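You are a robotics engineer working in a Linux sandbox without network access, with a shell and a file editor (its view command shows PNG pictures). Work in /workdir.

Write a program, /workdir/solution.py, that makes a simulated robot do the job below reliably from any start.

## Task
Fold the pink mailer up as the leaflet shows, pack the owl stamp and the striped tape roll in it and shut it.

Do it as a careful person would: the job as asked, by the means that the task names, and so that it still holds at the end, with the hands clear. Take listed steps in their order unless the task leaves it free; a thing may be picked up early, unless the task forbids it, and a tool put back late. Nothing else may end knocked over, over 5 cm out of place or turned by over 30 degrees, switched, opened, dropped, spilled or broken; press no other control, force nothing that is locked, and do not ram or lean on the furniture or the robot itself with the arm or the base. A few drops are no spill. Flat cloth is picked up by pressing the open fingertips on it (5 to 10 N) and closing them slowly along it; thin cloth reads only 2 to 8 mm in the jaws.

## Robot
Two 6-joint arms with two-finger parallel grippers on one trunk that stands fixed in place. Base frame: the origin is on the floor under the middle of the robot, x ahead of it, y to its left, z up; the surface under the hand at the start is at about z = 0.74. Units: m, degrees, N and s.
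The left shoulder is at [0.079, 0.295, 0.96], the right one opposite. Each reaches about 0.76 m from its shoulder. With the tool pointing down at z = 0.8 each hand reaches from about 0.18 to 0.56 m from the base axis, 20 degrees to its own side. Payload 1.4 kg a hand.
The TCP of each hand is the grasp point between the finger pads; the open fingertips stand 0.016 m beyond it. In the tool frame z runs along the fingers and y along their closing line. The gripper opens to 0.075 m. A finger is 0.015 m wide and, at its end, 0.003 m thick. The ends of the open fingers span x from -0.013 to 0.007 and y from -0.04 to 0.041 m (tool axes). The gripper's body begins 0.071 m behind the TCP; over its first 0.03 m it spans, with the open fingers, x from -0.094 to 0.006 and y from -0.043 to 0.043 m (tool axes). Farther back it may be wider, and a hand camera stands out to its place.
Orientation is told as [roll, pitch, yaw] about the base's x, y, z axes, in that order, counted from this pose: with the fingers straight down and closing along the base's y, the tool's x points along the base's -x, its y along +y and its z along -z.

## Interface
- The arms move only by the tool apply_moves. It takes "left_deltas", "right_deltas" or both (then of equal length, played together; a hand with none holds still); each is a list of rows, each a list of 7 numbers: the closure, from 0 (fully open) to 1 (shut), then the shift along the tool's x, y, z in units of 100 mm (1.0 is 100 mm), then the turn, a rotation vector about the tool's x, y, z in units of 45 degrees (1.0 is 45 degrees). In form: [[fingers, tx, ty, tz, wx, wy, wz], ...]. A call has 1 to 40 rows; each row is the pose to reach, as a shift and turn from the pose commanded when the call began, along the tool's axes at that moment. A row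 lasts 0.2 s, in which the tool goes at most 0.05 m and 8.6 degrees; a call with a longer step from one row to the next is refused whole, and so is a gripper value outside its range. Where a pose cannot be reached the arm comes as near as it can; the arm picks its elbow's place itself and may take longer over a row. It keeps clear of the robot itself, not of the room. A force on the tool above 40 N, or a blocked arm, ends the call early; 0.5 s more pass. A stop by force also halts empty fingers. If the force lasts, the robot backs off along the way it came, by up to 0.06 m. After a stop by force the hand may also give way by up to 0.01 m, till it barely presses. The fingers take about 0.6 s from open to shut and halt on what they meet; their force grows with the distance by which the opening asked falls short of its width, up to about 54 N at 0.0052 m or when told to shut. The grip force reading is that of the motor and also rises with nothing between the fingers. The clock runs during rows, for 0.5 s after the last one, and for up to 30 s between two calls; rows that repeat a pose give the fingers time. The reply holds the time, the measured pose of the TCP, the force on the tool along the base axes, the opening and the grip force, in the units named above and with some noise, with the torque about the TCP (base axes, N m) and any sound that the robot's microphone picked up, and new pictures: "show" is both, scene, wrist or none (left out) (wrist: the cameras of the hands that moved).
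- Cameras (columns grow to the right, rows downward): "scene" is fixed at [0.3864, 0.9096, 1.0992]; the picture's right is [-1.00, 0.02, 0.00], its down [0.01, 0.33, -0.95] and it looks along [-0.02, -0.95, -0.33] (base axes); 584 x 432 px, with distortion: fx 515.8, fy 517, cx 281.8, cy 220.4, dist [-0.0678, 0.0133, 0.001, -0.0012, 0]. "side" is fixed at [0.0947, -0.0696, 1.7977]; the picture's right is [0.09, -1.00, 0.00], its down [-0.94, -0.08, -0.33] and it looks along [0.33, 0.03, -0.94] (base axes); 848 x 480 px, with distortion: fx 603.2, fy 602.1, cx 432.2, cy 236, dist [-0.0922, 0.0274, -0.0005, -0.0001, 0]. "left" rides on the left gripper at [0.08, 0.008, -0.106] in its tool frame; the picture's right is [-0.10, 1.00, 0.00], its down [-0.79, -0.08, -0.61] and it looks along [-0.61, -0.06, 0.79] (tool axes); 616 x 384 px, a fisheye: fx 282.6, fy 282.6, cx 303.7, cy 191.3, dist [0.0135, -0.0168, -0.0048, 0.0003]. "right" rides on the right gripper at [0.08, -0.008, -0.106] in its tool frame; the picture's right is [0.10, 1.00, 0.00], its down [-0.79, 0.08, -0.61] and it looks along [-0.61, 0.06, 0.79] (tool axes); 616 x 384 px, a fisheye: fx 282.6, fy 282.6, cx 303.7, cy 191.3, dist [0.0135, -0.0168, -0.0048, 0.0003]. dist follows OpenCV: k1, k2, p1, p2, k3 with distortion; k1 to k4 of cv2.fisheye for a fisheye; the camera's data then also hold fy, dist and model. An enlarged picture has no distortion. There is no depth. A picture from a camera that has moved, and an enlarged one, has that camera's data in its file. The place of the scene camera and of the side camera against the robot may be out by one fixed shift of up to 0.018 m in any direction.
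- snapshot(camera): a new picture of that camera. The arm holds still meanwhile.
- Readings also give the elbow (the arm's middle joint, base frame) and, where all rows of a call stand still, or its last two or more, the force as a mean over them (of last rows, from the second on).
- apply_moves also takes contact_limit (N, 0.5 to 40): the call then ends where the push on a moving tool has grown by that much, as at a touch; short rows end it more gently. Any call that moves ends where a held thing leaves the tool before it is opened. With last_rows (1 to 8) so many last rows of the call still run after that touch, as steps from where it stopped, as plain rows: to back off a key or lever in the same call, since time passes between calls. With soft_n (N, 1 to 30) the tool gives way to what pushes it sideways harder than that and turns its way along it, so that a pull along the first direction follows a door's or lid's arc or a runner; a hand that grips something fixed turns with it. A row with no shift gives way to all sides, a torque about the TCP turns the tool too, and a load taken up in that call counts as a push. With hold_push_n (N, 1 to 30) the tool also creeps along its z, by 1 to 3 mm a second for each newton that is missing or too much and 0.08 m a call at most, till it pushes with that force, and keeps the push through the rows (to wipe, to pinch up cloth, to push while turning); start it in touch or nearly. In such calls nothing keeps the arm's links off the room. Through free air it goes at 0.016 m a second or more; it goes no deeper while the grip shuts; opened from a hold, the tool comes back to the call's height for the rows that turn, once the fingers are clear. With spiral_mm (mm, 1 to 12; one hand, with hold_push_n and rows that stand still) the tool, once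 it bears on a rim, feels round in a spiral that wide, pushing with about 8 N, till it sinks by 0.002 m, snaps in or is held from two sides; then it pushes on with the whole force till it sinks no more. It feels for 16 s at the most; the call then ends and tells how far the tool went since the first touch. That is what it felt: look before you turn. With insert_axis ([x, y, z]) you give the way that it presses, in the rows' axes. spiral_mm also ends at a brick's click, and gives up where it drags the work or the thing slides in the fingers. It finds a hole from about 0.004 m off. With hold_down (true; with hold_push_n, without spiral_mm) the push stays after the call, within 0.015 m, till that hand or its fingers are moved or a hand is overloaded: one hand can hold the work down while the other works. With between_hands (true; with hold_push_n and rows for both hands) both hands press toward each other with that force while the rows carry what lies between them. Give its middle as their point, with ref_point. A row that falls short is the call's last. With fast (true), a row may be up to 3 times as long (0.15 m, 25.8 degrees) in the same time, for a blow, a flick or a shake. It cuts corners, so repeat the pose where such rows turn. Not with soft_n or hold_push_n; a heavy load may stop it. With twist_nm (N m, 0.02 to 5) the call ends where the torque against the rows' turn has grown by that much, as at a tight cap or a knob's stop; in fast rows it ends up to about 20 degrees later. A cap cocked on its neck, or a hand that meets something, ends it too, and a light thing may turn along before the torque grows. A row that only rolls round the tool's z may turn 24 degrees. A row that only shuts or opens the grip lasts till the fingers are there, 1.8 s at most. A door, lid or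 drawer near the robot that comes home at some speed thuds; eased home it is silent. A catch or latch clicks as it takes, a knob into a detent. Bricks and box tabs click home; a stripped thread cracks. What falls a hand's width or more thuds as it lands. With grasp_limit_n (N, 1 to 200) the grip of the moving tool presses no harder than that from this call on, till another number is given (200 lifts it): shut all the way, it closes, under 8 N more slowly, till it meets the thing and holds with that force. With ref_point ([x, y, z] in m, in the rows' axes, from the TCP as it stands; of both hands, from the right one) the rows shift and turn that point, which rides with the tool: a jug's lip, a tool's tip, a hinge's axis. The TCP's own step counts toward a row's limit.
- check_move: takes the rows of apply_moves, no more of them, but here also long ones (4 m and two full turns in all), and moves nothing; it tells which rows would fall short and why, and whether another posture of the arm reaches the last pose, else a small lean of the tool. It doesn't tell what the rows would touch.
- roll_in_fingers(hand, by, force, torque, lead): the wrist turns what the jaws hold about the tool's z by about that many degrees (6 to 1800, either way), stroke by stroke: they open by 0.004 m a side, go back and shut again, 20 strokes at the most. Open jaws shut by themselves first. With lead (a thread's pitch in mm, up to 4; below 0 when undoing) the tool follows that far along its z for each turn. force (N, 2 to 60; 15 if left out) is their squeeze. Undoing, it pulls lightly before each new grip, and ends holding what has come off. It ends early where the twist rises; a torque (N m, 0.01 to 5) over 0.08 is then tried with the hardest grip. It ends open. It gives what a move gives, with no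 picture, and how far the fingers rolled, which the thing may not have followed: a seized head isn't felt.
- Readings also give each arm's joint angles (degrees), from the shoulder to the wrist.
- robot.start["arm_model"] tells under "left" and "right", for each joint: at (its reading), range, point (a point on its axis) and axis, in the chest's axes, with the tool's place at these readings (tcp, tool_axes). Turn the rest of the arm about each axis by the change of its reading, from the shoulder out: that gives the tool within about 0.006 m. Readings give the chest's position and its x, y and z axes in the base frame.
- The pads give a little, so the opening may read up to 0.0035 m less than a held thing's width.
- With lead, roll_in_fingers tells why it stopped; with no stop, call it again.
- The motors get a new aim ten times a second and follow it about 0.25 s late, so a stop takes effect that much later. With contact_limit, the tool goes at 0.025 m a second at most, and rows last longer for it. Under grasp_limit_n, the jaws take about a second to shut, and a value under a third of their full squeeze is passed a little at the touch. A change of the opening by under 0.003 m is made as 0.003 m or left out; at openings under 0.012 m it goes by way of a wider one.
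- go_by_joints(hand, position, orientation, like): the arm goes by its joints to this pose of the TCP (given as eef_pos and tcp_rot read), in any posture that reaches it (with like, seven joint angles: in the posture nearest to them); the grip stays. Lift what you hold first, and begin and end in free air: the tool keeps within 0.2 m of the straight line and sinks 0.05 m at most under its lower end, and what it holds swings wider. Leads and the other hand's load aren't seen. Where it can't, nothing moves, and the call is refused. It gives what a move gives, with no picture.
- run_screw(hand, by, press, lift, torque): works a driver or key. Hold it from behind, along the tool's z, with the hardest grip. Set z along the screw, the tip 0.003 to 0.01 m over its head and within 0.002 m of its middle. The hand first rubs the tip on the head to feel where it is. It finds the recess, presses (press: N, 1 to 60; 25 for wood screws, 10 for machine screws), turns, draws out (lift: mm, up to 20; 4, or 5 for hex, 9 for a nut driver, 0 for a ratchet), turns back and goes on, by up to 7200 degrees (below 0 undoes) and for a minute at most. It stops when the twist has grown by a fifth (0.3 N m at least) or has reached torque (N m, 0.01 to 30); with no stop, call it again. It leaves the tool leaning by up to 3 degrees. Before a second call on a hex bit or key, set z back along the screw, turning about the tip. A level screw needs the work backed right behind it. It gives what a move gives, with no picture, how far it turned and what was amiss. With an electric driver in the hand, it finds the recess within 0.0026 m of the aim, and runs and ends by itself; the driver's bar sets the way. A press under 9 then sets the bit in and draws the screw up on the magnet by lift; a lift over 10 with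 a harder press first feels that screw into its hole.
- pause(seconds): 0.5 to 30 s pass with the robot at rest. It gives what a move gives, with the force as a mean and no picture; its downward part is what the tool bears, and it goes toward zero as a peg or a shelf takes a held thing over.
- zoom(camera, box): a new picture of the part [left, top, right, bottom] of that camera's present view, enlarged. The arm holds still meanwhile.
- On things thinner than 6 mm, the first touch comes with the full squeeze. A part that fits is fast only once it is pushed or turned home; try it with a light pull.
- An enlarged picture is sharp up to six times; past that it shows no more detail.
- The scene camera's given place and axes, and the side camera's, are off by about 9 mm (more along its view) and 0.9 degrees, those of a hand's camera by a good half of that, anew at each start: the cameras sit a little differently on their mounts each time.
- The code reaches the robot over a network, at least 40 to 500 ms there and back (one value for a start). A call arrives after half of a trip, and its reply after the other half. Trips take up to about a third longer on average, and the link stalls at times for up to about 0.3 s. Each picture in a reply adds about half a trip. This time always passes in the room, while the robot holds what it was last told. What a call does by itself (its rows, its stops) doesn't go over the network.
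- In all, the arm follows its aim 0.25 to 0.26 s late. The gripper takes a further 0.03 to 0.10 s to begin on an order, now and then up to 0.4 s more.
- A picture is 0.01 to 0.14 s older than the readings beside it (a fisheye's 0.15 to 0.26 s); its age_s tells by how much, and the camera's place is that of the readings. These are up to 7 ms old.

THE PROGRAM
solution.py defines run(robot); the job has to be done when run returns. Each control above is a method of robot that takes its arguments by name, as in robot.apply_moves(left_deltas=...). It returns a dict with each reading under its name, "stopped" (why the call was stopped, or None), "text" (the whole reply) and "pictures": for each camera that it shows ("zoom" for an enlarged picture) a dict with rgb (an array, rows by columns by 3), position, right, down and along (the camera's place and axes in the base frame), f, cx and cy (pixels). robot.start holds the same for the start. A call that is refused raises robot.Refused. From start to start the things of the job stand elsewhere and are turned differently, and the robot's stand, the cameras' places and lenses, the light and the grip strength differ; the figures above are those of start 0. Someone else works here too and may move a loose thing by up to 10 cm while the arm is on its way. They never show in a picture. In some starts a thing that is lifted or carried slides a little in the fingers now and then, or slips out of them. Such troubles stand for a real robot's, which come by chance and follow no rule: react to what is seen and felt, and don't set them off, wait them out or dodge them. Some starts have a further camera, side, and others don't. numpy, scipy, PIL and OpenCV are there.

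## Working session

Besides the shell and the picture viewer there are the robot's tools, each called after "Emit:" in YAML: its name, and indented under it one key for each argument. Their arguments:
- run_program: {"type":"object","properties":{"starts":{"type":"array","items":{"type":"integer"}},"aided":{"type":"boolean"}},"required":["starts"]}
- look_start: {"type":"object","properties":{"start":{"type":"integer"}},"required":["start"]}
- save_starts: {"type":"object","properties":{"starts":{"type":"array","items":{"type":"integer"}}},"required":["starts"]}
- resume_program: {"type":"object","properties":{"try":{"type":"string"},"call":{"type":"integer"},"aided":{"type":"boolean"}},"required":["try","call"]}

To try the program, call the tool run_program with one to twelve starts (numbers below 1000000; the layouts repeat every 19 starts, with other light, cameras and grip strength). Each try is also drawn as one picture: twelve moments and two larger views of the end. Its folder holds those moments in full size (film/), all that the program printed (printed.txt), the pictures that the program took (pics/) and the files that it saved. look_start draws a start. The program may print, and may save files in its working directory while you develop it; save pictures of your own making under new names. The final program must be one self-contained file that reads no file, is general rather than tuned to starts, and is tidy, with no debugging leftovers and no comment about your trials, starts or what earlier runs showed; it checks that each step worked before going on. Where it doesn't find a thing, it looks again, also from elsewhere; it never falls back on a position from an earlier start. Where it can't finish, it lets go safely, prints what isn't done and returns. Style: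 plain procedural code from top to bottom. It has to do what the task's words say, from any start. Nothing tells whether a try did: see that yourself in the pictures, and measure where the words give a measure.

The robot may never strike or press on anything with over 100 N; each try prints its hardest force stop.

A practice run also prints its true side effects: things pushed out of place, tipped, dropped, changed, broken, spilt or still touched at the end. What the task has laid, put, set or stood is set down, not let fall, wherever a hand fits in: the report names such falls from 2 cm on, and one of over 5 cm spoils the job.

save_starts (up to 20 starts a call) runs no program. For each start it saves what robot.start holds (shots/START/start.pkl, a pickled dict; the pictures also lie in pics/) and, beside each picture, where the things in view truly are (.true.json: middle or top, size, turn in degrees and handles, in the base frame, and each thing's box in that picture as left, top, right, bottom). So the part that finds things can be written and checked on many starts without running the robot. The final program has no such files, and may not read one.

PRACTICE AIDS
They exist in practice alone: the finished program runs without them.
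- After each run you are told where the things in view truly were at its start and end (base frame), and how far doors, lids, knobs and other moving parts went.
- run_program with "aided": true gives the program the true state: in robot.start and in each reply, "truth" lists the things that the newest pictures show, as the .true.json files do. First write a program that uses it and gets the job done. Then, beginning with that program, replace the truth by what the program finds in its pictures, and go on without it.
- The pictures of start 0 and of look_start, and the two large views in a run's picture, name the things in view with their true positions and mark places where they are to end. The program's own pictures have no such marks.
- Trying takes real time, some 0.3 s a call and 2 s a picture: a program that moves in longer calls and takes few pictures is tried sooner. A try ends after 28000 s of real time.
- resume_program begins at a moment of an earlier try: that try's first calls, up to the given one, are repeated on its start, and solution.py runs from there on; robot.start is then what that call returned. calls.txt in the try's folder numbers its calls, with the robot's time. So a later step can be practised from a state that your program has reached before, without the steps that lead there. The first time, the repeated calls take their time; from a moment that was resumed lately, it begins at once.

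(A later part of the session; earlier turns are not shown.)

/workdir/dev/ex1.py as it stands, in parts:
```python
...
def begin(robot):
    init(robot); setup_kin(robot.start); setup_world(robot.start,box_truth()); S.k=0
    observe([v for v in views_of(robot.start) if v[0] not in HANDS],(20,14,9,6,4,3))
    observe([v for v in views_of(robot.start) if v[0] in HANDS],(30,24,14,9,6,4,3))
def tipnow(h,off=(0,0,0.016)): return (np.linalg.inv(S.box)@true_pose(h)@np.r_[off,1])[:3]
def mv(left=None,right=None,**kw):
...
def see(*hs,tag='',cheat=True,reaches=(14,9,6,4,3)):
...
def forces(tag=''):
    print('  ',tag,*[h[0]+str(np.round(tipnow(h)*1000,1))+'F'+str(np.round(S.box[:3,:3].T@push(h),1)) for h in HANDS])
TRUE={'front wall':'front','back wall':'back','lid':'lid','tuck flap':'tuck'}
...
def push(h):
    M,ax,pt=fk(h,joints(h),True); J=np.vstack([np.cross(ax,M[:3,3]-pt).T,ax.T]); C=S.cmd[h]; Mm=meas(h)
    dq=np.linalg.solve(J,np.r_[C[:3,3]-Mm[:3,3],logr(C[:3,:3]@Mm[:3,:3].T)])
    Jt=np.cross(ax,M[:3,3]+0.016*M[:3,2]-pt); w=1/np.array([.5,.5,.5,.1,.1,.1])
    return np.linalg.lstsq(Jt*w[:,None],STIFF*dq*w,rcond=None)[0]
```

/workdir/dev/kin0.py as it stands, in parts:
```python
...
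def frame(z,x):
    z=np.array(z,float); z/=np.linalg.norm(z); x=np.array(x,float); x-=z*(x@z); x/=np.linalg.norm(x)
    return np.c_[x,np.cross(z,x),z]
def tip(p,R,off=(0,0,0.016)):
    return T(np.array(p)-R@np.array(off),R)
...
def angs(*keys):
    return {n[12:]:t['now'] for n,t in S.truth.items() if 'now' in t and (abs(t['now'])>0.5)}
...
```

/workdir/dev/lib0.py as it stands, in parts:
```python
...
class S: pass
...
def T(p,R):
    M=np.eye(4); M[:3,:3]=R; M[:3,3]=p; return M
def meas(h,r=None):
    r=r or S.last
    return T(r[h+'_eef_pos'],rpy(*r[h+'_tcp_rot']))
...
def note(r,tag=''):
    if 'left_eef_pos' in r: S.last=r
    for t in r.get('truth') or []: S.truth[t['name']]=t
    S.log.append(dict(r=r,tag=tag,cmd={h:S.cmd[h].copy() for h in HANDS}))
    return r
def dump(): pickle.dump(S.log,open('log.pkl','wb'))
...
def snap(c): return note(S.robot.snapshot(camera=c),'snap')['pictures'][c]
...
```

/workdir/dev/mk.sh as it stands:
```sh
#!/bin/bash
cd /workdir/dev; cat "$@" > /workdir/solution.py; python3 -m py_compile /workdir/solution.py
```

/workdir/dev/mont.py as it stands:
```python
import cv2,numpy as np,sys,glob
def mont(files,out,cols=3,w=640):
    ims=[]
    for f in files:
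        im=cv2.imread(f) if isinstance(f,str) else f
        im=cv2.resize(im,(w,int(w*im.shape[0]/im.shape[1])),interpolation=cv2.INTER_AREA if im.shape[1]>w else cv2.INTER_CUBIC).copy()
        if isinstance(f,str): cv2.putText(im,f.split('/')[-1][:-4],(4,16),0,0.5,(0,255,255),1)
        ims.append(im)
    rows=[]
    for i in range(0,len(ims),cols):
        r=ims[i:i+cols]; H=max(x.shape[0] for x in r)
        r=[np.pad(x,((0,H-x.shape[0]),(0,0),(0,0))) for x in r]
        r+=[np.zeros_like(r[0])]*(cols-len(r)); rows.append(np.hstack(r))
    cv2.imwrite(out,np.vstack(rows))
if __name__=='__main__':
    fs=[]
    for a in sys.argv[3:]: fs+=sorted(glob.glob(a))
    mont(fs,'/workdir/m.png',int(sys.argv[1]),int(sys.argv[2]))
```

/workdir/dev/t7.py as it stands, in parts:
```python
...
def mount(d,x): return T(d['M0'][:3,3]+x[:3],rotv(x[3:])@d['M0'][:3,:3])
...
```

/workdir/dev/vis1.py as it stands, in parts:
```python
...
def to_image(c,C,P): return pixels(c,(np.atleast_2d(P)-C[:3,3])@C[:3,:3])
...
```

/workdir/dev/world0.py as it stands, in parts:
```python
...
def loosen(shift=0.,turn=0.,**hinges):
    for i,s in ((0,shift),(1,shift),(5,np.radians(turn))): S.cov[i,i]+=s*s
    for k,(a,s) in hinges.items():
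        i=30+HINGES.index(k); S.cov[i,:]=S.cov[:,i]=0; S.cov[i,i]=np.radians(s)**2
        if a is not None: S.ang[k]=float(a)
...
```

Emit:
run_program:
  starts: [6]
  aided: true

```text
start 6: the program ran to its end; ended at 111 s after 51 calls; force stops 0; side effects: mailer is still touched; mailer right side is still touched; picture: runs/011_start6/film.png
truly, at the start (base frame, m): pink mailer middle [0.419, 0.116, 0.741], turned -105.0 degrees; owl stamp middle [0.41, -0.171, 0.753], turned 165.0 degrees; pink mailer inside top [0.423, 0.115, 0.743], turned -105.0 degrees; striped tape roll middle [0.383, -0.249, 0.753], turned -20.0 degrees; order tray middle [0.397, -0.209, 0.744], turned 160.0 degrees; pink mailer right inner wall middle [0.371, -0.067, 0.741], turned to -0.0 degrees (shut 90.0, open 0.0); pink mailer right wall top middle [0.38, -0.034, 0.741], turned to -0.0 degrees (shut 90.0, open 0.0); pink mailer front wall middle [0.339, 0.137, 0.741], turned to 0.0 degrees (shut 90.0, open 0.0); pink mailer right outer wall middle [0.388, 0.0, 0.741], turned to -0.0 degrees (shut 90.0, open 0.0); pink mailer right front ear middle [0.313, 0.032, 0.741], turned to -0.0 degrees (shut 90.0, open 0.0); pink mailer left front ear middle [0.367, 0.24, 0.741], turned to -0.0 degrees (shut 90.0, open 0.0); pink mailer right back ear middle [0.471, -0.009, 0.741], turned to 0.0 degrees (shut 90.0, open 0.0); pink mailer left outer wall middle [0.449, 0.232, 0.741], turned to -0.0 degrees (shut 90.0, open 0.0); pink mailer right lid wing middle [0.552, -0.023, 0.741], turned to 0.0 degrees (shut 90.0, open 0.0); pink mailer left wall top middle [0.458, 0.266, 0.741], turned to -0.0 degrees (shut 90.0, open 0.0); pink mailer back wall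 middle [0.499, 0.095, 0.741], turned to -0.0 degrees (shut 90.0, open 0.0)
truly, at the end (base frame, m): pink mailer middle [0.42, 0.116, 0.741], turned -105.0 degrees; owl stamp middle [0.41, -0.171, 0.753], turned 165.0 degrees; pink mailer inside top [0.424, 0.114, 0.743], turned -105.0 degrees; striped tape roll middle [0.383, -0.249, 0.753], turned -20.0 degrees; pink mailer right outer wall middle [0.389, 0.0, 0.741], turned to 0.0 degrees (shut 90.0, open 0.0); pink mailer right back ear middle [0.471, -0.01, 0.742], turned to 0.0 degrees (shut 90.0, open 0.0); pink mailer right wall top middle [0.38, -0.034, 0.741], turned to 0.0 degrees (shut 90.0, open 0.0); pink mailer front wall middle [0.34, 0.137, 0.742], turned to 0.0 degrees (shut 90.0, open 0.0); pink mailer right front ear middle [0.313, 0.033, 0.742], turned to 0.0 degrees (shut 90.0, open 0.0); pink mailer left outer wall middle [0.452, 0.231, 0.742], turned to 0.0 degrees (shut 90.0, open 0.0); pink mailer back wall middle [0.5, 0.094, 0.742], turned to 0.0 degrees (shut 90.0, open 0.0); pink mailer right inner wall middle [0.371, -0.067, 0.742], turned to -0.0 degrees (shut 90.0, open 0.0); pink mailer left front ear middle [0.37, 0.241, 0.742], turned to -0.0 degrees (shut 90.0, open 0.0); pink mailer left back ear middle [0.527, 0.198, 0.742], turned to -0.0 degrees (shut 90.0, open 0.0); pink mailer left wall top middle [0.461, 0.265, 0.742], turned to -0.0 degrees (shut 90.0, open 0.0); pink mailer right lid wing middle [0.552, -0.024, 0.742], turned to 0.0 degrees (shut 90.0, open 0.0)
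truly, parts that move: pink mailer right inner wall turns from 90 (shut) to 0 (open) degrees: -0 at the start, -0 to -0 on the way, -0 at the end; pink mailer right wall top turns from 90 (shut) to 0 (open) degrees: -0 at the start, -0 to -0 on the way, 0 at the end; pink mailer front wall turns from 90 (shut) to 0 (open) degrees: 0 at the start, 0 to 0.1 on the way, 0 at the end; pink mailer right outer wall turns from 90 (shut) to 0 (open) degrees: -0 at the start, -0 to -0 on the way, 0 at the end; pink mailer right front ear turns from 90 (shut) to 0 (open) degrees: -0 at the start, -0 to -0 on the way, 0 at the end; pink mailer left front ear turns from 90 (shut) to 0 (open) degrees: -0 at the start, -0 to -0 on the way, -0 at the end; pink mailer right back ear turns from 90 (shut) to 0 (open) degrees: 0 at the start, 0 to 0 on the way, 0 at the end; pink mailer left outer wall turns from 90 (shut) to 0 (open) degrees: -0 at the start, -0 to -0 on the way, 0 at the end
t lid wing', 'centre': [0.552, -0.023, 0.742], 'handles': [[0.556, -0.047, 0.742]], 'moves': 'turns', 'axis': [-0.97, 0.25, 0.0], 'pivot': [0.557, 0.0, 0.742], 'now': 0.0, 'shut_open': [90.0, 0.0]}, {'name': 'pink mailer left wall top', 'centre': [0.458, 0.265, 0.742], 'moves': 'turns', 'axis': [0.97, -0.25, 0.0], 'pivot': [0.457, 0.262, 0.742], 'now': -0.0, 'shut_open': [90.0, 0.0]}, {'name': 'pink mailer lid', 'centre': [0.578, 0.074, 0.742], 'moves': 'turns', 'axis': [-0.25, -0.97, 0.0], 'pivot': [0.53, 0.087, 0.742], 'now': -0.0, 'shut_open': [90.0, 0.0]}]}
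   edge l[-31 -90.3 6.4]F[-0.2 3.2 -0.7] r[71.3 9.5 3.6]F[2.3 -1.2 -10.5]
   arc l[-31 -52.9 55.1]F[-0.4 -0.6 1.4] r[71.2 9.5 3.6]F[2.3 -1.2 -10.4]
 t 21.2 [0.419, 0.116, 0.741] -105.0 0 {}
   top l[-30.5 -50.8 40.1]F[0.1 -0.2 -0] r[71.2 9.5 3.6]F[2.3 -1.2 -10.4]
at 60 t 23.9 [0.419, 0.116, 0.741] -105.0 0 {}
released t 27.3 [0.419, 0.116, 0.741] -105.0 0 {}
later t 27.3 [0.419, 0.116, 0.741] -105.0 0 {}
   edge l[-31.1 -89.9 6.5]F[-0.1 3.3 -0.8] r[71.2 9.7 3.6]F[2.3 -1.3 -10.4]
   arc l[-31.2 -55 52.3]F[-0.5 -0.8 2.2] r[71.1 9.7 3.6]F[2.3 -1.3 -10.4]
 t 44.3 [0.419, 0.116, 0.741] -105.0 0 {}
   top l[-29.7 -30.7 46.7]F[0.1 -0.1 -0.2] r[71.1 9.7 3.6]F[2.3 -1.3 -10.4]
at 90 t 48.3 [0.419, 0.116, 0.741] -105.0 0 {}
released t 52.9 [0.419, 0.116, 0.741] -105.0 0 {}
later t 52.9 [0.419, 0.116, 0.741] -105.0 0 {}
   edge l[-30.7 -89.4 6.7]F[-0.2 3.1 -0.6] r[71.2 9.7 3.6]F[2.2 -1.2 -10.5]
   arc l[-30.9 -53.4 53.8]F[-0.3 -0.4 1.1] r[71.1 9.8 3.6]F[2.4 -1.3 -10.3]
 t 69.9 [0.42, 0.116, 0.741] -105.0 0 {}
   top l[-30.1 -13.1 43.7]F[0.2 -0.3 -0.1] r[71.1 9.8 3.6]F[2.2 -1.2 -10.5]
at 115 t 74.8 [0.42, 0.116, 0.741] -105.0 0 {}
released t 80.4 [0.42, 0.116, 0.741] -105.0 0 {}
later t 80.4 [0.42, 0.116, 0.741] -105.0 0 {}
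   edge l[-31.2 -88.8 7]F[0 3.1 -1] r[71.2 10 3.7]F[2.3 -1.3 -10.5]
   arc l[-31.4 -52.2 54.6]F[-0.1 -0.1 0.4] r[71.1 9.9 3.6]F[2.3 -1.3 -10.4]
 t 97.5 [0.42, 0.116, 0.741] -105.0 0 {}
   MSG ['left hand out of reach, approached as far as the arm can: row 20 (row 20: the arm would meet the other arm; short by 0.004 m and 0.0 degrees)']
   top l[-29.5 -8.7 40.4]F[0 0 0] r[71.1 9.9 3.7]F[2.3 -1.3 -10.5]
at 140 t 102.6 [0.42, 0.116, 0.741] -105.0 0 {}
   MSG ['left hand out of reach, approached as far as the arm can: row 1 (row 1: the arm would meet the other arm; short by 0.006 m and 0.0 degrees)']
released t 104.2 [0.42, 0.116, 0.741] -105.0 0 {}
later t 104.2 [0.42, 0.116, 0.741] -105.0 0 {}
```

```bash
cd /workdir; cut -c1-900 runs/011_start6/printed.txt | head -6; python3 dev/mont.py 2 800 'runs/011_start6/v*.jpg' runs/011_start6/film/02*
```

```text
near t5 n513 0.70 box [8.2 -1.1] [0.419, 0.116, 0.741] -105.0 0 l[-31.6 -105.9 22.9] r[70.7 16.1 20.6] 
   hold l[-31.5 -106.1 22.7]F[0.3 0.5 -2.2] r[71.6 9.5 3.6]F[2.3 -1.2 -10.6]
hold t10 n158 0.48 box [8.2 -1.5] [0.419, 0.116, 0.741] -105.0 0 l[-31.9 -106.1 22.9] r[71.3 9.4 3.6] 
{'stopped': None, 'text': 'left hand would fall short: row 8, 9, 10, 11, 12, 13, 14, 15, 16, 17, 18, 19, 20 (row 8: the arm would meet the other arm; short by 0.012 m and 0.0 degrees; another posture of the arm reaches the last pose)', 'left hand would fall short': 'row 8, 9, 10, 11, 12, 13, 14, 15, 16, 17, 18, 19, 20 (row 8: the arm would meet the other arm; short by 0.012 m and 0.0 degrees; another posture of the arm reaches the last pose)', 'truth': [{'name': 'pink mailer', 'centre': [0.419, 0.116, 0.741], 'size': [0.176, 0.103, 0.003], 'yaw': -105.0, 'tilt': 0, 'foot_top_z': [0.74, 0.743]}, {'name': 'owl stamp', 'centre': [0.41, -0.171, 0.753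], 'size': [0.042, 0.05, 0.019], 'yaw': 165.0, 'tilt': 0, 'foot_top_z': [0.744, 0.763]}, {'name': 'pink mailer inside', 'top': [0.423, 0.115, 0.743], 'size': [0.132, 0.076], 'yaw': -105.0}, {'name': 'striped tape roll', 'centre': [0.383, -0.249, 
   edge l[-31 -90.3 6.4]F[-0.2 3.2 -0.7] r[71.3 9.5 3.6]F[2.3 -1.2 -10.5]
   arc l[-31 -52.9 55.1]F[-0.4 -0.6 1.4] r[71.2 9.5 3.6]F[2.3 -1.2 -10.4]
```

View /workdir/m.png

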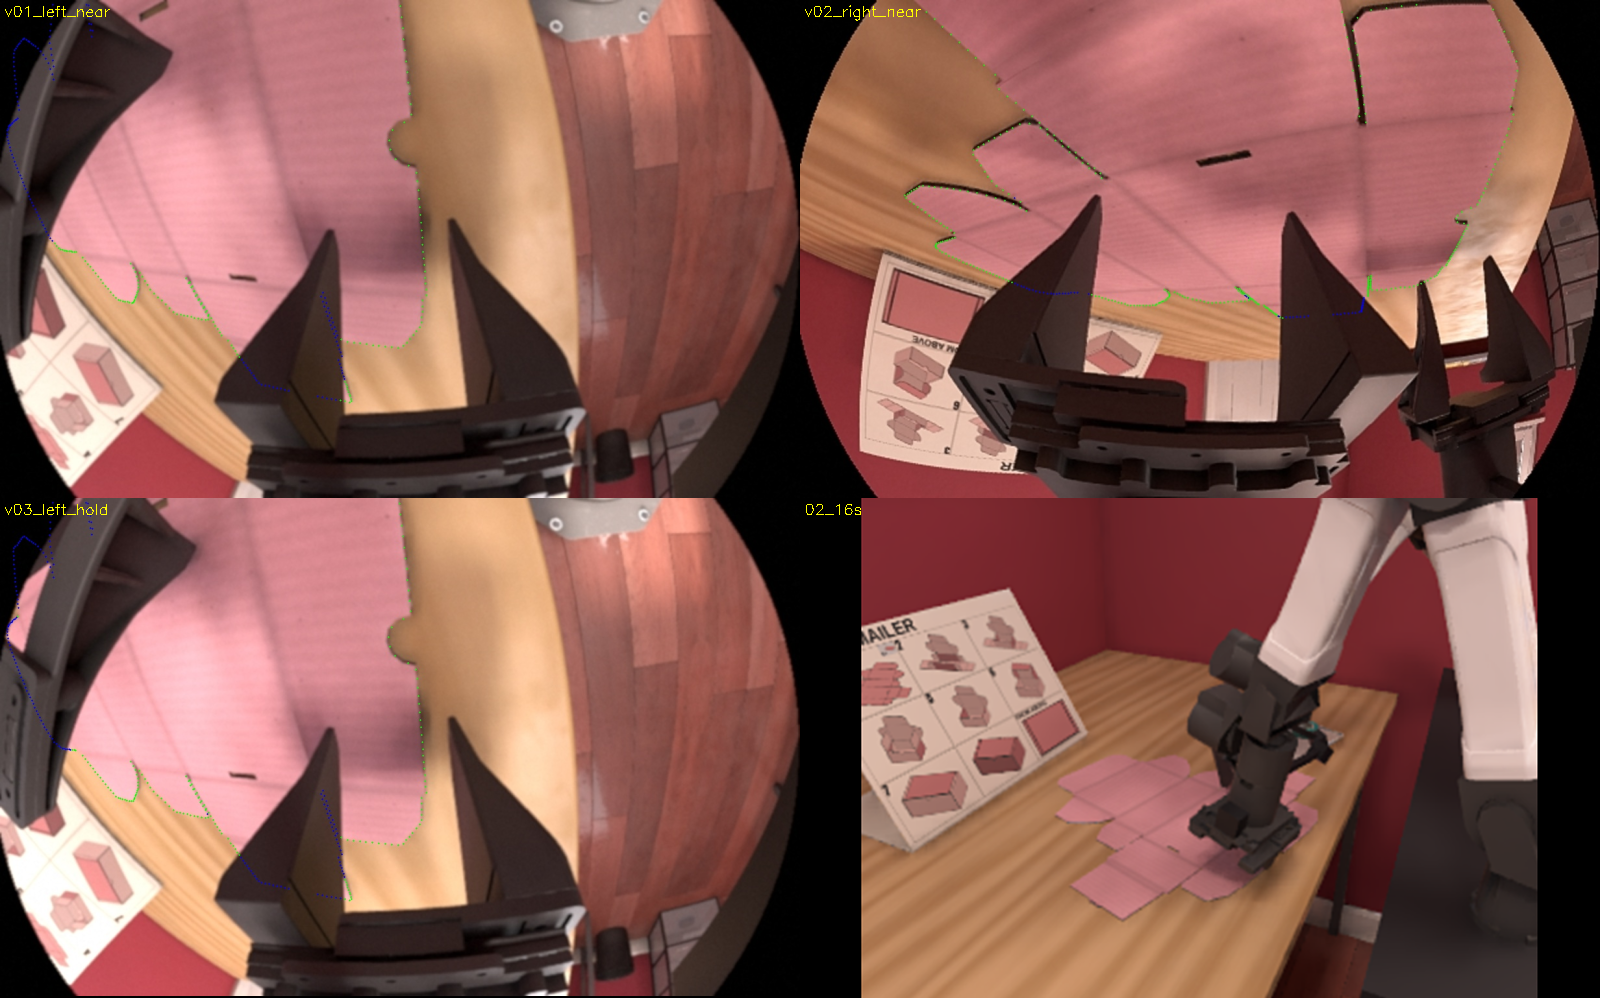

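```bash
cd /workdir/dev; cat > t10.py <<'E'
import sys
exec(open('lib0.py').read()+open('kin0.py').read())
L=pickle.load(open(sys.argv[1]+'/log.pkl','rb'))
for i,e in enumerate(L[:int(sys.argv[2])]):
    r=e['r']
    if e['tag']!='move': continue
    M=meas('left',r); C=e['cmd']['left']
    t={x['name']:x for x in r.get('truth',[])}
    print(i,r['time_s'],'meas',np.round(M[:3,3]*1000,1),'cmd-meas',np.round((C[:3,3]-M[:3,3])*1000,1),np.round(Rot.from_matrix(C[:3,:3]@M[:3,:3].T).as_rotvec(degrees=True),1),r['left_wrist_force'],len(t),t.get('pink mailer left outer wall',{}).get('now'))
E
python3 t10.py ../runs/011_start6 14; python3 t10.py ../runs/010_start6 24
```

```text
1 3.1 meas [320.8 178.2 837.5] cmd-meas [ 1.   1.3 -1.2] [ 0.3 -0.2  0.4] [-1.7, 0.0, 0.7] 16 -0.0
2 4.7 meas [321.1 178.6 773.2] cmd-meas [ 0.   1.1 -2.2] [0.3 0.3 0. ] [-1.1, -0.2, 1.3] 16 -0.0
5 9.8 meas [320.9 178.6 773.1] cmd-meas [ 0.2  1.1 -2.1] [0.3 0.2 0. ] [-0.2, -0.8, 0.6] 16 -0.0
7 11.7 meas [322.4 176.  760.7] cmd-meas [ 3.7 -0.7 -0.3] [-0.1 -0.3  0. ] [-0.8, 0.8, 1.0] 16 -0.0
8 13.2 meas [323.  176.1 755.8] cmd-meas [ 0.8  1.5 -4. ] [0.4 0.1 0.1] [-2.2, 1.1, 4.6] 16 -0.0
9 16.2 meas [335.8 173.7 756. ] cmd-meas [28.5 -6.1  7.5] [-1.2 -5.8  0.9] [-5.9, 1.2, 1.5] 16 -0.0
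10 21.2 meas [371.3 164.4 803.7] cmd-meas [0.8 0.5 1.4] [0.  0.1 0.2] [0.6, -0.5, -1.1] 16 -0.0
12 23.9 meas [374.  163.2 789.7] cmd-meas [-0.1 -0.4 -0.2] [-0.   0.3 -0.2] [-3.7, 1.3, 1.4] 16 -0.0
1 3.2 meas [494.  324.  840.7] cmd-meas [ 0.5  0.5 -3. ] [-0.5 -0.1 -0.2] [-5.2, -1.4, -0.7] 16 -0.0
2 4.8 meas [494.7 324.3 776.7] cmd-meas [-0.9  0.1 -4. ] [-0.1  0.3  0.1] [-1.0, -0.1, 0.8] 16 -0.0
5 9.2 meas [494.5 324.4 776.6] cmd-meas [-0.7  0.  -3.9] [-0.1  0.2  0.1] [0.3, -0.5, 0.7] 16 0.0
7 11.0 meas [498.2 316.6 776.2] cmd-meas [ 0.2 -0.2 -1.7] [0.2 0.3 0.2] [1.2, 0.5, 0.5] 16 0.0
9 13.7 meas [498.3 314.9 761.5] cmd-meas [-1.5 -1.4 -7. ] [ 0.4  0.5 -0. ] [3.1, 1.0, 2.3] 16 0.0
10 16.0 meas [495.7 305.3 762.2] cmd-meas [ -9.1 -17.9  -5.7] [-2.6  2.3  0.1] [-1.4, 3.8, 1.9] 16 0.0
12 18.2 meas [496.2 305.  762.4] cmd-meas [ -8.5 -18.6   1.8] [-3.1  2.1  0.1] [11.1, 5.3, -0.8] 16 0.0
15 20.6 meas [495.7 305.4 763.3] cmd-meas [ -8.  -19.1   5.1] [-3.2  2.1  0.1] [-11.6, 1.4, 0.6] 16 0.5
18 23.1 meas [495.7 305.2 769.3] cmd-meas [ -8.1 -19.1   5.3] [-3.1  2.1  0.1] [0.8, 4.7, -1.3] 16 2.3
21 25.9 meas [495.6 304.5 778.3] cmd-meas [ -8.2 -19.4   6.5] [-3.   2.2  0.1] [1.2, 3.3, -2.3] 16 4.0
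```

```bash
cd /workdir; python3 dev/mont.py 3 520 runs/009_start6/c05* runs/009_start6/c06* runs/009_start6/c07* runs/009_start6/c12* runs/009_start6/c13* runs/009_start6/c14*; grep -v MSG runs/009_start6/printed.txt | cut -c1-110 | sed -n 4,28p
```

```text
pad t12 n255 0.64 box [8.5 -0.6] [0.419, 0.116, 0.741] -105.0 0 l[-50 -108.7 18.7] r[48.6 11.7 3] 
   down l[-50.3 -110.5 4.5]F[-0.9 1.4 -5.3] r[48.6 11.7 3]F[0.5 -0.1 -14.2]
   edge l[-47 -99.2 5.1]F[0 0 0] r[48.6 11.7 3]F[0.5 -0.1 -14.2]
   up l[-47.1 -99 5.1]F[0 0 0] r[48.6 11.7 3]F[0.5 -0.1 -14.2]
 t 17.6 [0.419, 0.116, 0.741] -105.0 0 {}
   up l[-47 -99.1 5.1]F[0 0 0] r[48.6 11.7 3]F[0.5 -0.1 -14.2]
 t 19.2 [0.419, 0.116, 0.741] -105.0 0 {}
   up l[-47 -99.1 5.1]F[0 0 0] r[48.6 11.7 3]F[0.5 -0.1 -14.2]
 t 20.8 [0.419, 0.116, 0.741] -105.0 0 {}
   up l[-47 -99.1 5.1]F[0 0 0] r[48.6 11.7 3]F[0.5 -0.1 -14.2]
 t 22.4 [0.419, 0.116, 0.741] -105.0 0 {}
after t22 n237 0.60 box [9.1 -1.5] [0.419, 0.116, 0.741] -105.0 0 l[-47.9 -99.6 5] r[47.9 11 3] 
pad t25 n257 0.65 box [8.9 -1.2] [0.419, 0.116, 0.741] -105.0 0 l[-49.7 -103.5 15.5] r[48.2 11.3 3] 
   down l[-50 -105.6 4.6]F[-0.5 0.7 -3.7] r[48.2 11.3 3]F[0.5 -0.1 -14.2]
   edge l[-49.9 -105.1 4.6]F[0 0 0] r[48.2 11.3 3]F[0.5 -0.1 -14.1]
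   up l[-49.9 -105.2 4.5]F[0 0 0] r[48.2 11.3 3]F[0.5 -0.1 -14.1]
 t 30.0 [0.419, 0.116, 0.741] -105.0 0 {}
   up l[-49.9 -105.2 4.5]F[0 0 0] r[48.2 11.3 3]F[0.5 -0.1 -14.1]
 t 31.6 [0.419, 0.116, 0.741] -105.0 0 {}
   up l[-49.9 -105.2 4.5]F[0 0 0] r[48.2 11.3 3]F[0.5 -0.1 -14.1]
 t 33.3 [0.419, 0.116, 0.741] -105.0 0 {}
   up l[-49.9 -105.2 4.5]F[0 0 0] r[48.2 11.3 3]F[0.5 -0.1 -14.1]
 t 34.9 [0.419, 0.116, 0.741] -105.0 0 {}
after t35 n228 0.57 box [8.8 -1.4] [0.419, 0.116, 0.741] -105.0 0 l[-50.1 -105.1 4.4] r[48 11.5 3] 
closed t37 n190 0.47 box [7.2 -0.5] [0.42, 0.115, 0.741] -105.0 0 l[-50.9 -119.1 10.5] r[47.8 12.2 3.1] 
```

View /workdir/m.png

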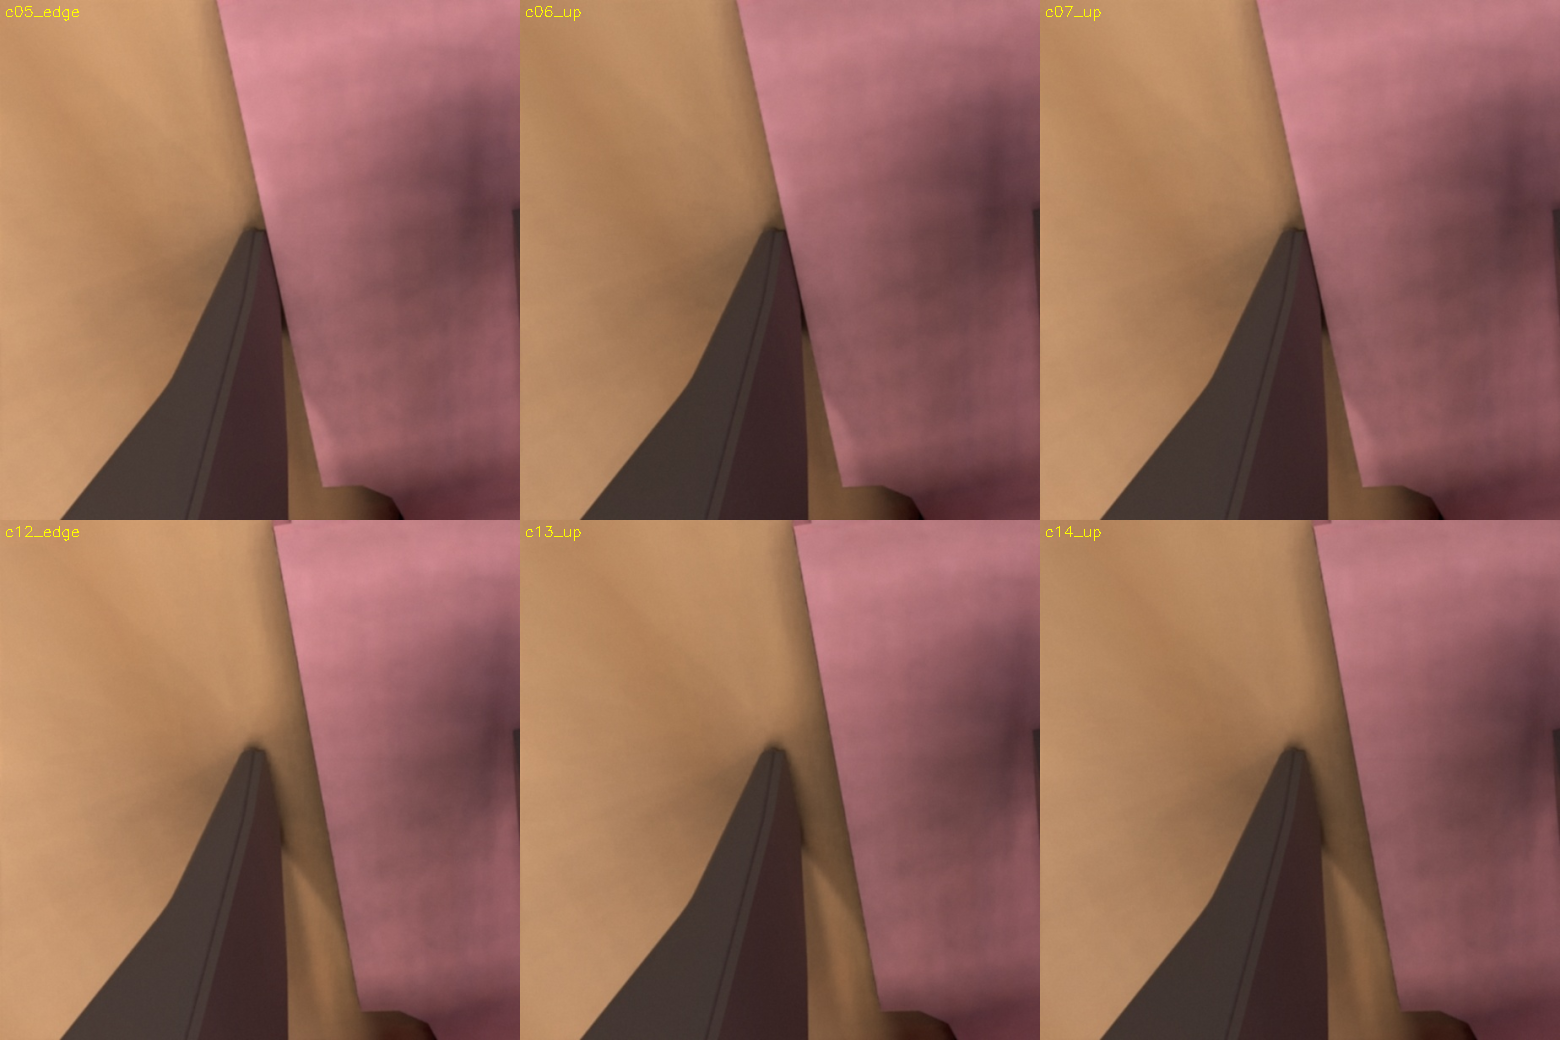

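```bash
cd /workdir/dev
cat >> ex1.py <<'E'
def cs(th): return np.cos(np.radians(th)),np.sin(np.radians(th))
def closeup(h,off,tag):
    c=S.robot.start['pictures'][h]; q=to_image(c,S.mount[h],np.array(off))[0]
    p=note(S.robot.zoom(camera=h,box=[int(q[0]-60),int(q[1]-40),int(q[0]+60),int(q[1]+36)]),'zoom')['pictures']['zoom']
    S.k+=1; cv2.imwrite('c%02d_%s.jpg'%(S.k,tag),p['rgb'][:,:,::-1])
def now(k): return S.truth['pink mailer '+[a for a,b in TRUE.items() if b==k][0]]['now']
def line(tag,h,off):
    print('  ',tag,np.round(tipnow(h,off)*1000,1),'F',np.round(S.box[:3,:3].T@push(h),1),*['%s=%g'%(TRUE[k],v) for k,v in angs().items()])
E
cat > e7.py <<'E'
def run(robot):
    begin(robot)
    Rl=frame((0,.2,-1),(1,0,0)); g=0.6; sg=np.sign(Rl[1,1]); off=(0,-sg*0.0375*(1-g),0.016)
    U=-.03
    P=lambda v,z:tip((U,v,z),Rl,off)
    rad=S.box[:3,:3].T@np.array([.7,.7,0]); Rr=frame(rad*.6+[0,0,-1],-rad); CO=(0.006,0,0.016); H=(.07,0.01)
    mv(left=P(-.125,.08),right=tip((*H,.08),Rr,CO),gl=0,gr=0)
    mv(left=P(-.125,.015),right=tip((*H,.015),Rr,CO),gl=g,hold=1); see('left','right',tag='near')
    mv(right=[tip((*H,.003),Rr,CO),(tip((*H,.003),Rr,CO),(0,0,-16))],step=0.008,hold=2); forces('hold'); loosen(0.002,1); see('left',tag='hold'); snap('side')
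    for N,tilt in ((4,.2),(8,.2),(6,.05)):
        Rl=frame((0,tilt,-1),(1,0,0)); print(N,tilt)
        mv(left=P(-.122,.012),hold=1)
        mv(left=P(-.118,-.001),step=0.005,hold=2); line('down','left',off)
        mv(left=(P(-.1143,.0),(0,N,-2)),step=0.005,hold=2); line('edge','left',off); closeup('left',off,'edge')
        for th in (0,1,2,3,4,6,8,12,16,20,30,40):
            c,s=cs(th); mv(left=(P(-.0516-.0627*c,.0627*s),(0,N*c,-N*s+.1*th)),step=0.002,hold=1); line(th,'left',off)
            if tipnow('left',off)[1]>-0.104 and now('front')<3: break
        else: break
    dump()
E
./mk.sh $(cat parts) e7.py
```

```text
(no output)
```

Emit:
run_program:
  starts: [6]
  aided: true

```text
start 6: the program ran to its end; ended at 58 s after 38 calls; force stops 0; side effects: mailer is still touched; mailer right side is still touched; picture: runs/012_start6/film.png
truly, at the start (base frame, m): pink mailer middle [0.419, 0.116, 0.741], turned -105.0 degrees; owl stamp middle [0.41, -0.171, 0.753], turned 165.0 degrees; pink mailer inside top [0.423, 0.115, 0.743], turned -105.0 degrees; striped tape roll middle [0.383, -0.249, 0.753], turned -20.0 degrees; order tray middle [0.397, -0.209, 0.744], turned 160.0 degrees; pink mailer right inner wall middle [0.371, -0.067, 0.741], turned to -0.0 degrees (shut 90.0, open 0.0); pink mailer right wall top middle [0.38, -0.034, 0.741], turned to -0.0 degrees (shut 90.0, open 0.0); pink mailer front wall middle [0.339, 0.137, 0.741], turned to 0.0 degrees (shut 90.0, open 0.0); pink mailer right outer wall middle [0.388, 0.0, 0.741], turned to -0.0 degrees (shut 90.0, open 0.0); pink mailer right front ear middle [0.313, 0.032, 0.741], turned to -0.0 degrees (shut 90.0, open 0.0); pink mailer left front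 ear middle [0.367, 0.24, 0.741], turned to -0.0 degrees (shut 90.0, open 0.0); pink mailer right back ear middle [0.471, -0.009, 0.741], turned to 0.0 degrees (shut 90.0, open 0.0); pink mailer left outer wall middle [0.449, 0.232, 0.741], turned to -0.0 degrees (shut 90.0, open 0.0); pink mailer right lid wing middle [0.552, -0.023, 0.741], turned to 0.0 degrees (shut 90.0, open 0.0); pink mailer left wall top middle [0.458, 0.266, 0.741], turned to -0.0 degrees (shut 90.0, open 0.0); pink mailer back wall middle [0.499, 0.095, 0.741], turned to -0.0 degrees (shut 90.0, open 0.0)
truly, at the end (base frame, m): pink mailer middle [0.425, 0.114, 0.741], turned -107.0 degrees; owl stamp middle [0.41, -0.171, 0.753], turned 165.0 degrees; pink mailer inside top [0.428, 0.112, 0.743], turned -107.0 degrees; striped tape roll middle [0.383, -0.249, 0.753], turned -20.0 degrees; pink mailer front wall middle [0.345, 0.137, 0.742], turned to 0.2 degrees (shut 90.0, open 0.0); pink mailer right outer wall middle [0.39, -0.001, 0.741], turned to 0.0 degrees (shut 90.0, open 0.0); pink mailer right back ear middle [0.472, -0.013, 0.742], turned to 0.0 degrees (shut 90.0, open 0.0); pink mailer right wall top middle [0.38, -0.035, 0.741], turned to 0.0 degrees (shut 90.0, open 0.0); pink mailer left front ear middle [0.377, 0.24, 0.742], turned to 0.0 degrees (shut 90.0, open 0.0); pink mailer right front ear middle [0.315, 0.034, 0.742], turned to 0.0 degrees (shut 90.0, open 0.0); pink mailer back wall middle [0.504, 0.09, 0.741], turned to 0.0 degrees (shut 90.0, open 0.0); pink mailer right inner wall middle [0.37, -0.067, 0.742], turned to -0.0 degrees (shut 90.0, open 0.0); pink mailer left outer wall middle [0.459, 0.229, 0.741], turned to -0.0 degrees (shut 90.0, open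 0.0); pink mailer left wall top middle [0.469, 0.262, 0.742], turned to -0.0 degrees (shut 90.0, open 0.0); pink mailer right lid wing middle [0.553, -0.03, 0.742], turned to 0.0 degrees (shut 90.0, open 0.0); pink mailer left back ear middle [0.534, 0.193, 0.742], turned to 0.0 degrees (shut 90.0, open 0.0)
truly, parts that move: pink mailer right inner wall turns from 90 (shut) to 0 (open) degrees: -0 at the start, -0 to -0 on the way, -0 at the end; pink mailer right wall top turns from 90 (shut) to 0 (open) degrees: -0 at the start, -0 to -0 on the way, 0 at the end; pink mailer front wall turns from 90 (shut) to 0 (open) degrees: 0 at the start, 0 to 4.2 on the way, 0.2 at the end; pink mailer right outer wall turns from 90 (shut) to 0 (open) degrees: -0 at the start, -0 to -0 on the way, 0 at the end; pink mailer right front ear turns from 90 (shut) to 0 (open) degrees: -0 at the start, -0 to -0 on the way, 0 at the end; pink mailer left front ear turns from 90 (shut) to 0 (open) degrees: -0 at the start, -0 to -0 on the way, 0 at the end; pink mailer right back ear turns from 90 (shut) to 0 (open) degrees: 0 at the start, 0 to 0 on the way, 0 at the end; pink mailer left outer wall turns from 90 (shut) to 0 (open) degrees: -0 at the start, -0 to -0 on the way, -0 at the end
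near t5 n503 0.69 box [8.4 -1.2] [0.419, 0.116, 0.741] -105.0 0 l[-32 -113 21.2] r[71.2 16 19.8] 
   hold l[-32.5 -113 21]F[0.3 0.5 -2] r[70.9 10.7 3.4]F[2.7 -1.6 -9.8]
hold t10 n154 0.47 box [8.7 -1.3] [0.419, 0.116, 0.741] -105.0 0 l[-32.7 -113.1 21.1] r[71.1 10.3 3.4] 
4 0.2
   down [-29.5 -121.7 1.7] F [0.9 1.3 -4.6]
   edge [-30.1 -112 1.9] F [-0.1 3.5 -1.8]
   0 [-30 -111.6 2.1] F [-0.3 3.4 0.9]
   1 [-30 -111.6 2] F [-0.7 3 2.6]
   2 [-30 -111.5 2.1] F [-1 2.6 4]
   3 [-29.7 -111.7 2.5] F [-1.3 2.5 4.8]
   4 [-30 -111.5 3] F [-1.5 2.2 5.8] front=0.9
   6 [-30 -111.5 5] F [-1.4 2.1 6] front=2.6
   8 [-29.9 -111.2 6.6] F [-1.6 2 6.8] front=4.2
   12 [-29.3 -91.5 18.4] F [-0.8 0.8 2.9]
8 0.2
   down [-30.1 -118.9 1.6] F [1 1 -3.9]
   edge [-31.4 -107.4 2.7] F [-1.5 5 5.5]
   0 [-32.2 -104.3 3.1] F [-1.6 4.3 8.8]
   1 [-32.2 -104.2 3.1] F [-1.9 3.8 10.3]
   2 [-32.5 -103.9 3.4] F [-2 3.4 11.3] front=0.6
6 0.05
   down [-30.6 -121 3] F [1.1 0.7 -4.3]
   edge [-30.7 -104.5 2.1] F [-0.4 4.5 0.6]
   0 [-30.4 -104.2 2.3] F [-0.7 4.4 3]
   1 [-30.5 -104.2 2.3] F [-0.9 4.3 4.1]
   2 [-30.5 -104.2 2.4] F [-1.1 4.1 5]
   3 [-30.5 -104.1 2.5] F [-1.3 3.9 6]
   4 [-30.4 -104.1 3.8] F [-1.3 3.9 5.8] front=1.3
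   6 [-30.7 -104 4.9] F [-1.4 3.7 6.8] front=2.4
   8 [-30.7 -104 6.7] F [-1.6 3.5 7.1] front=4
   12 [-29.5 -70.4 18] F [-1.2 -0 5]
```

```bash
cd /workdir/dev
cat > e7.py <<'E'
def run(robot):
    begin(robot)
    Rl=frame((.2,0,-1),(0,-1,0)); g=0.4; sg=np.sign(Rl[0,1]); off=(0,-sg*0.0375*(1-g),0.016)
    P=lambda u,z:tip((u,-.078,z),Rl,off); C=-.085; L=.0467
    rad=S.box[:3,:3].T@np.array([.7,.7,0]); Rr=frame(rad*.4+[0,0,-1],-rad); CO=(0.006,0,0.016); H=(.07,-0.03)
    mv(left=P(-.14,.08),right=tip((*H,.08),Rr,CO),gl=0,gr=0)
    mv(left=P(-.14,.015),right=tip((*H,.015),Rr,CO),gl=g,hold=1); see('left','right',tag='near')
    mv(right=[tip((*H,.003),Rr,CO),(tip((*H,.003),Rr,CO),(0,0,-20))],step=0.008,hold=2); forces('hold'); loosen(0.002,1); see('left',tag='hold'); snap('side')
    N=5
    for target in (70,90,115,140):
        th0=now('fearL'); c,s=cs(th0); low=min(L*s,0.01)
        mv(left=P(C-L*c-.008,.001+L*s-low+0.005),hold=1)
        if th0<8:
            mv(left=P(C-L-.004,-.002),step=0.005,hold=2); line('down','left',off)
            mv(left=(P(C-L,.0),(N,0,-2)),step=0.005,hold=2); line('edge','left',off)
        for th in (0,3,6,10,15,20,30,40,50):
            if th<th0: continue
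            c,s=cs(th); mv(left=(P(C-L*c,.001+L*s-low),(N*c,0,-N*s+min(2,1+.1*th))),step=0.002,hold=0); line(th,'left',off)
        if now('fearL')<10: break
        W=[]
        for th in np.arange(60,target+.1,5):
            c,s=cs(th); r=0.032; W.append(P(C-r*c-.0015*s,.0015+r*s-.0015*c))
        mv(left=W,step=0.004,hold=2); line('at %d'%target,'left',off)
        mv(left=W[::-1]+[P(-.14,.025)],step=0.008,hold=2); line('released','left',off)
        note(robot.pause(seconds=5)); line('later','left',off)
    note(robot.pause(seconds=30)); line('later','left',off)
    dump()
E
./mk.sh $(cat parts) e7.py
```

```text
(no output)
```

Emit:
run_program:
  starts: [6]
  aided: true

```text
start 6: the program ran to its end; ended at 128 s after 41 calls; force stops 0; side effects: mailer front is still touched; mailer left front ear is still touched; mailer right side is still touched; picture: runs/013_start6/film.png
truly, at the start (base frame, m): pink mailer middle [0.419, 0.116, 0.741], turned -105.0 degrees; owl stamp middle [0.41, -0.171, 0.753], turned 165.0 degrees; pink mailer inside top [0.423, 0.115, 0.743], turned -105.0 degrees; striped tape roll middle [0.383, -0.249, 0.753], turned -20.0 degrees; order tray middle [0.397, -0.209, 0.744], turned 160.0 degrees; pink mailer right inner wall middle [0.371, -0.067, 0.741], turned to -0.0 degrees (shut 90.0, open 0.0); pink mailer right wall top middle [0.38, -0.034, 0.741], turned to -0.0 degrees (shut 90.0, open 0.0); pink mailer front wall middle [0.339, 0.137, 0.741], turned to 0.0 degrees (shut 90.0, open 0.0); pink mailer right outer wall middle [0.388, 0.0, 0.741], turned to -0.0 degrees (shut 90.0, open 0.0); pink mailer right front ear middle [0.313, 0.032, 0.741], turned to -0.0 degrees (shut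 90.0, open 0.0); pink mailer left front ear middle [0.367, 0.24, 0.741], turned to -0.0 degrees (shut 90.0, open 0.0); pink mailer right back ear middle [0.471, -0.009, 0.741], turned to 0.0 degrees (shut 90.0, open 0.0); pink mailer left outer wall middle [0.449, 0.232, 0.741], turned to -0.0 degrees (shut 90.0, open 0.0); pink mailer right lid wing middle [0.552, -0.023, 0.741], turned to 0.0 degrees (shut 90.0, open 0.0); pink mailer left wall top middle [0.458, 0.266, 0.741], turned to -0.0 degrees (shut 90.0, open 0.0); pink mailer back wall middle [0.499, 0.095, 0.741], turned to -0.0 degrees (shut 90.0, open 0.0)
truly, at the end (base frame, m): pink mailer middle [0.419, 0.116, 0.741], turned -105.0 degrees; owl stamp middle [0.41, -0.171, 0.753], turned 165.0 degrees; pink mailer inside top [0.423, 0.115, 0.743], turned -105.0 degrees; striped tape roll middle [0.383, -0.249, 0.753], turned -20.0 degrees; pink mailer left front ear middle [0.364, 0.227, 0.762], turned to 66.4 degrees (shut 90.0, open 0.0); pink mailer right outer wall middle [0.388, 0.0, 0.741], turned to 0.0 degrees (shut 90.0, open 0.0); pink mailer right front ear middle [0.313, 0.032, 0.742], turned to 0.0 degrees (shut 90.0, open 0.0); pink mailer right wall top middle [0.38, -0.034, 0.741], turned to 0.0 degrees (shut 90.0, open 0.0); pink mailer left outer wall middle [0.449, 0.232, 0.742], turned to 0.0 degrees (shut 90.0, open 0.0); pink mailer front wall middle [0.339, 0.137, 0.741], turned to 0.0 degrees (shut 90.0, open 0.0); pink mailer left wall top middle [0.458, 0.265, 0.742], turned to -0.0 degrees (shut 90.0, open 0.0); pink mailer left inner wall middle [0.467, 0.298, 0.742], turned to -0.0 degrees (shut 90.0, open 0.0); pink mailer right back ear middle [0.471, -0.009, 0.742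], turned to 0.0 degrees (shut 90.0, open 0.0); pink mailer right inner wall middle [0.371, -0.067, 0.742], turned to -0.0 degrees (shut 90.0, open 0.0); pink mailer back wall middle [0.499, 0.095, 0.741], turned to 0.0 degrees (shut 90.0, open 0.0); pink mailer left back ear middle [0.525, 0.199, 0.742], turned to -0.0 degrees (shut 90.0, open 0.0)
truly, parts that move: pink mailer right inner wall turns from 90 (shut) to 0 (open) degrees: -0 at the start, -0 to -0 on the way, -0 at the end; pink mailer right wall top turns from 90 (shut) to 0 (open) degrees: -0 at the start, -0 to -0 on the way, 0 at the end; pink mailer front wall turns from 90 (shut) to 0 (open) degrees: 0 at the start, 0 to 0 on the way, 0 at the end; pink mailer right outer wall turns from 90 (shut) to 0 (open) degrees: -0 at the start, -0 to -0 on the way, 0 at the end; pink mailer right front ear turns from 90 (shut) to 0 (open) degrees: -0 at the start, -0 to -0 on the way, 0 at the end; pink mailer left front ear turns from 90 (shut) to 0 (open) degrees: -0 at the start, -0 to 126.3 on the way, 66.4 at the end; pink mailer right back ear turns from 90 (shut) to 0 (open) degrees: 0 at the start, 0 to 0 on the way, 0 at the end; pink mailer left outer wall turns from 90 (shut) to 0 (open) degrees: -0 at the start, -0 to -0 on the way, 0 at the end
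near t4 n598 0.69 box [9.2 -1.4] [0.419, 0.116, 0.741] -105.0 0 l[-121.2 -79.1 22.1] r[70.4 -23.3 19.6] 
   hold l[-121.2 -79.5 22.1]F[0.5 0 -1.6] r[70.8 -29.4 2.9]F[1.7 -0.6 -15.2]
hold t10 n250 0.55 box [9.3 -1.4] [0.419, 0.116, 0.741] -105.0 0 l[-121.2 -79.6 22.1] r[70.8 -29.4 2.9] 
   down [-137.1 -77.2 2] F [0.5 -0.1 -2.2]
   edge [-128.6 -78 2.2] F [4.4 -0.3 -2.9]
   0 [-128.4 -78.4 2.4] F [4.3 -0.1 0.5]
   3 [-128.4 -78.4 2.7] F [4.1 -0 1.8]
   6 [-128.2 -78.4 4.6] F [4 -0 2.1] fearL=2.5
   10 [-128 -78.5 7.8] F [4 -0.1 2.3] fearL=6.4
   15 [-127.8 -78.2 10.2] F [3.8 -0 2.6] fearL=9.5
   20 [-127 -77.7 14.8] F [3.9 -0.1 1.8] fearL=14.7
   30 [-125.1 -78.2 20.4] F [3.8 0 1.9] fearL=22.4
   40 [-122.7 -78.5 26.4] F [3.7 0.1 1.4] fearL=30.3
   50 [-118.9 -78.2 31.7] F [3.5 0.1 1.1] fearL=38.3
   at 70 [-117.8 -77.1 32.8] F [4.2 0.1 -1] fearL=40.3
   released [-141.2 -77 26.4] F [0.6 -0.2 -0.4] fearL=17.7
   later [-141.3 -76.6 26.5] F [0.6 -0.3 -0.4] fearL=17.7
   20 [-125.8 -80.5 9.1] F [4.1 0.2 -0.9] fearL=15.6
   30 [-125.2 -80 12.5] F [4.1 0.3 0.7] fearL=19.7
   40 [-122.9 -80.3 18.3] F [4 0.3 0.4] fearL=27.4
   50 [-120.7 -79.5 22.8] F [4 0.3 0.4] fearL=33.4
   at 90 [-95.7 -78.3 32.7] F [1.8 0.1 0.4] fearL=72.4
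   released [-140.7 -77.3 25] F [0.3 -0.1 0.2] fearL=36.6
   later [-140.7 -77.1 25.1] F [0.3 -0.1 0.1] fearL=36.6
   40 [-110.5 -79.5 22.6] F [1.9 -0.1 -1.9] fearL=49.4
   50 [-105.1 -80.3 22.3] F [0.8 0.1 0.9] fearL=56.2
   at 115 [-77.3 -78.7 30.9] F [0.7 0.1 -0.3] fearL=103.7
   released [-139.5 -76.6 25] F [-0 -0.2 0.3] fearL=54
   later [-139.6 -76.6 25.1] F [0 -0.2 0.2] fearL=54
   at 140 [-66.4 -78.1 27.4] F [1.4 0 -2.8] fearL=126.3
   released [-139.6 -76.9 25.7] F [0.1 -0.2 -0.2] fearL=67.2
   later [-139.8 -76.8 25.7] F [0.1 -0.2 -0.2] fearL=67.1
   later [-140.1 -76.6 25.4] F [0.2 -0.1 -0.1] fearL=66.4
```

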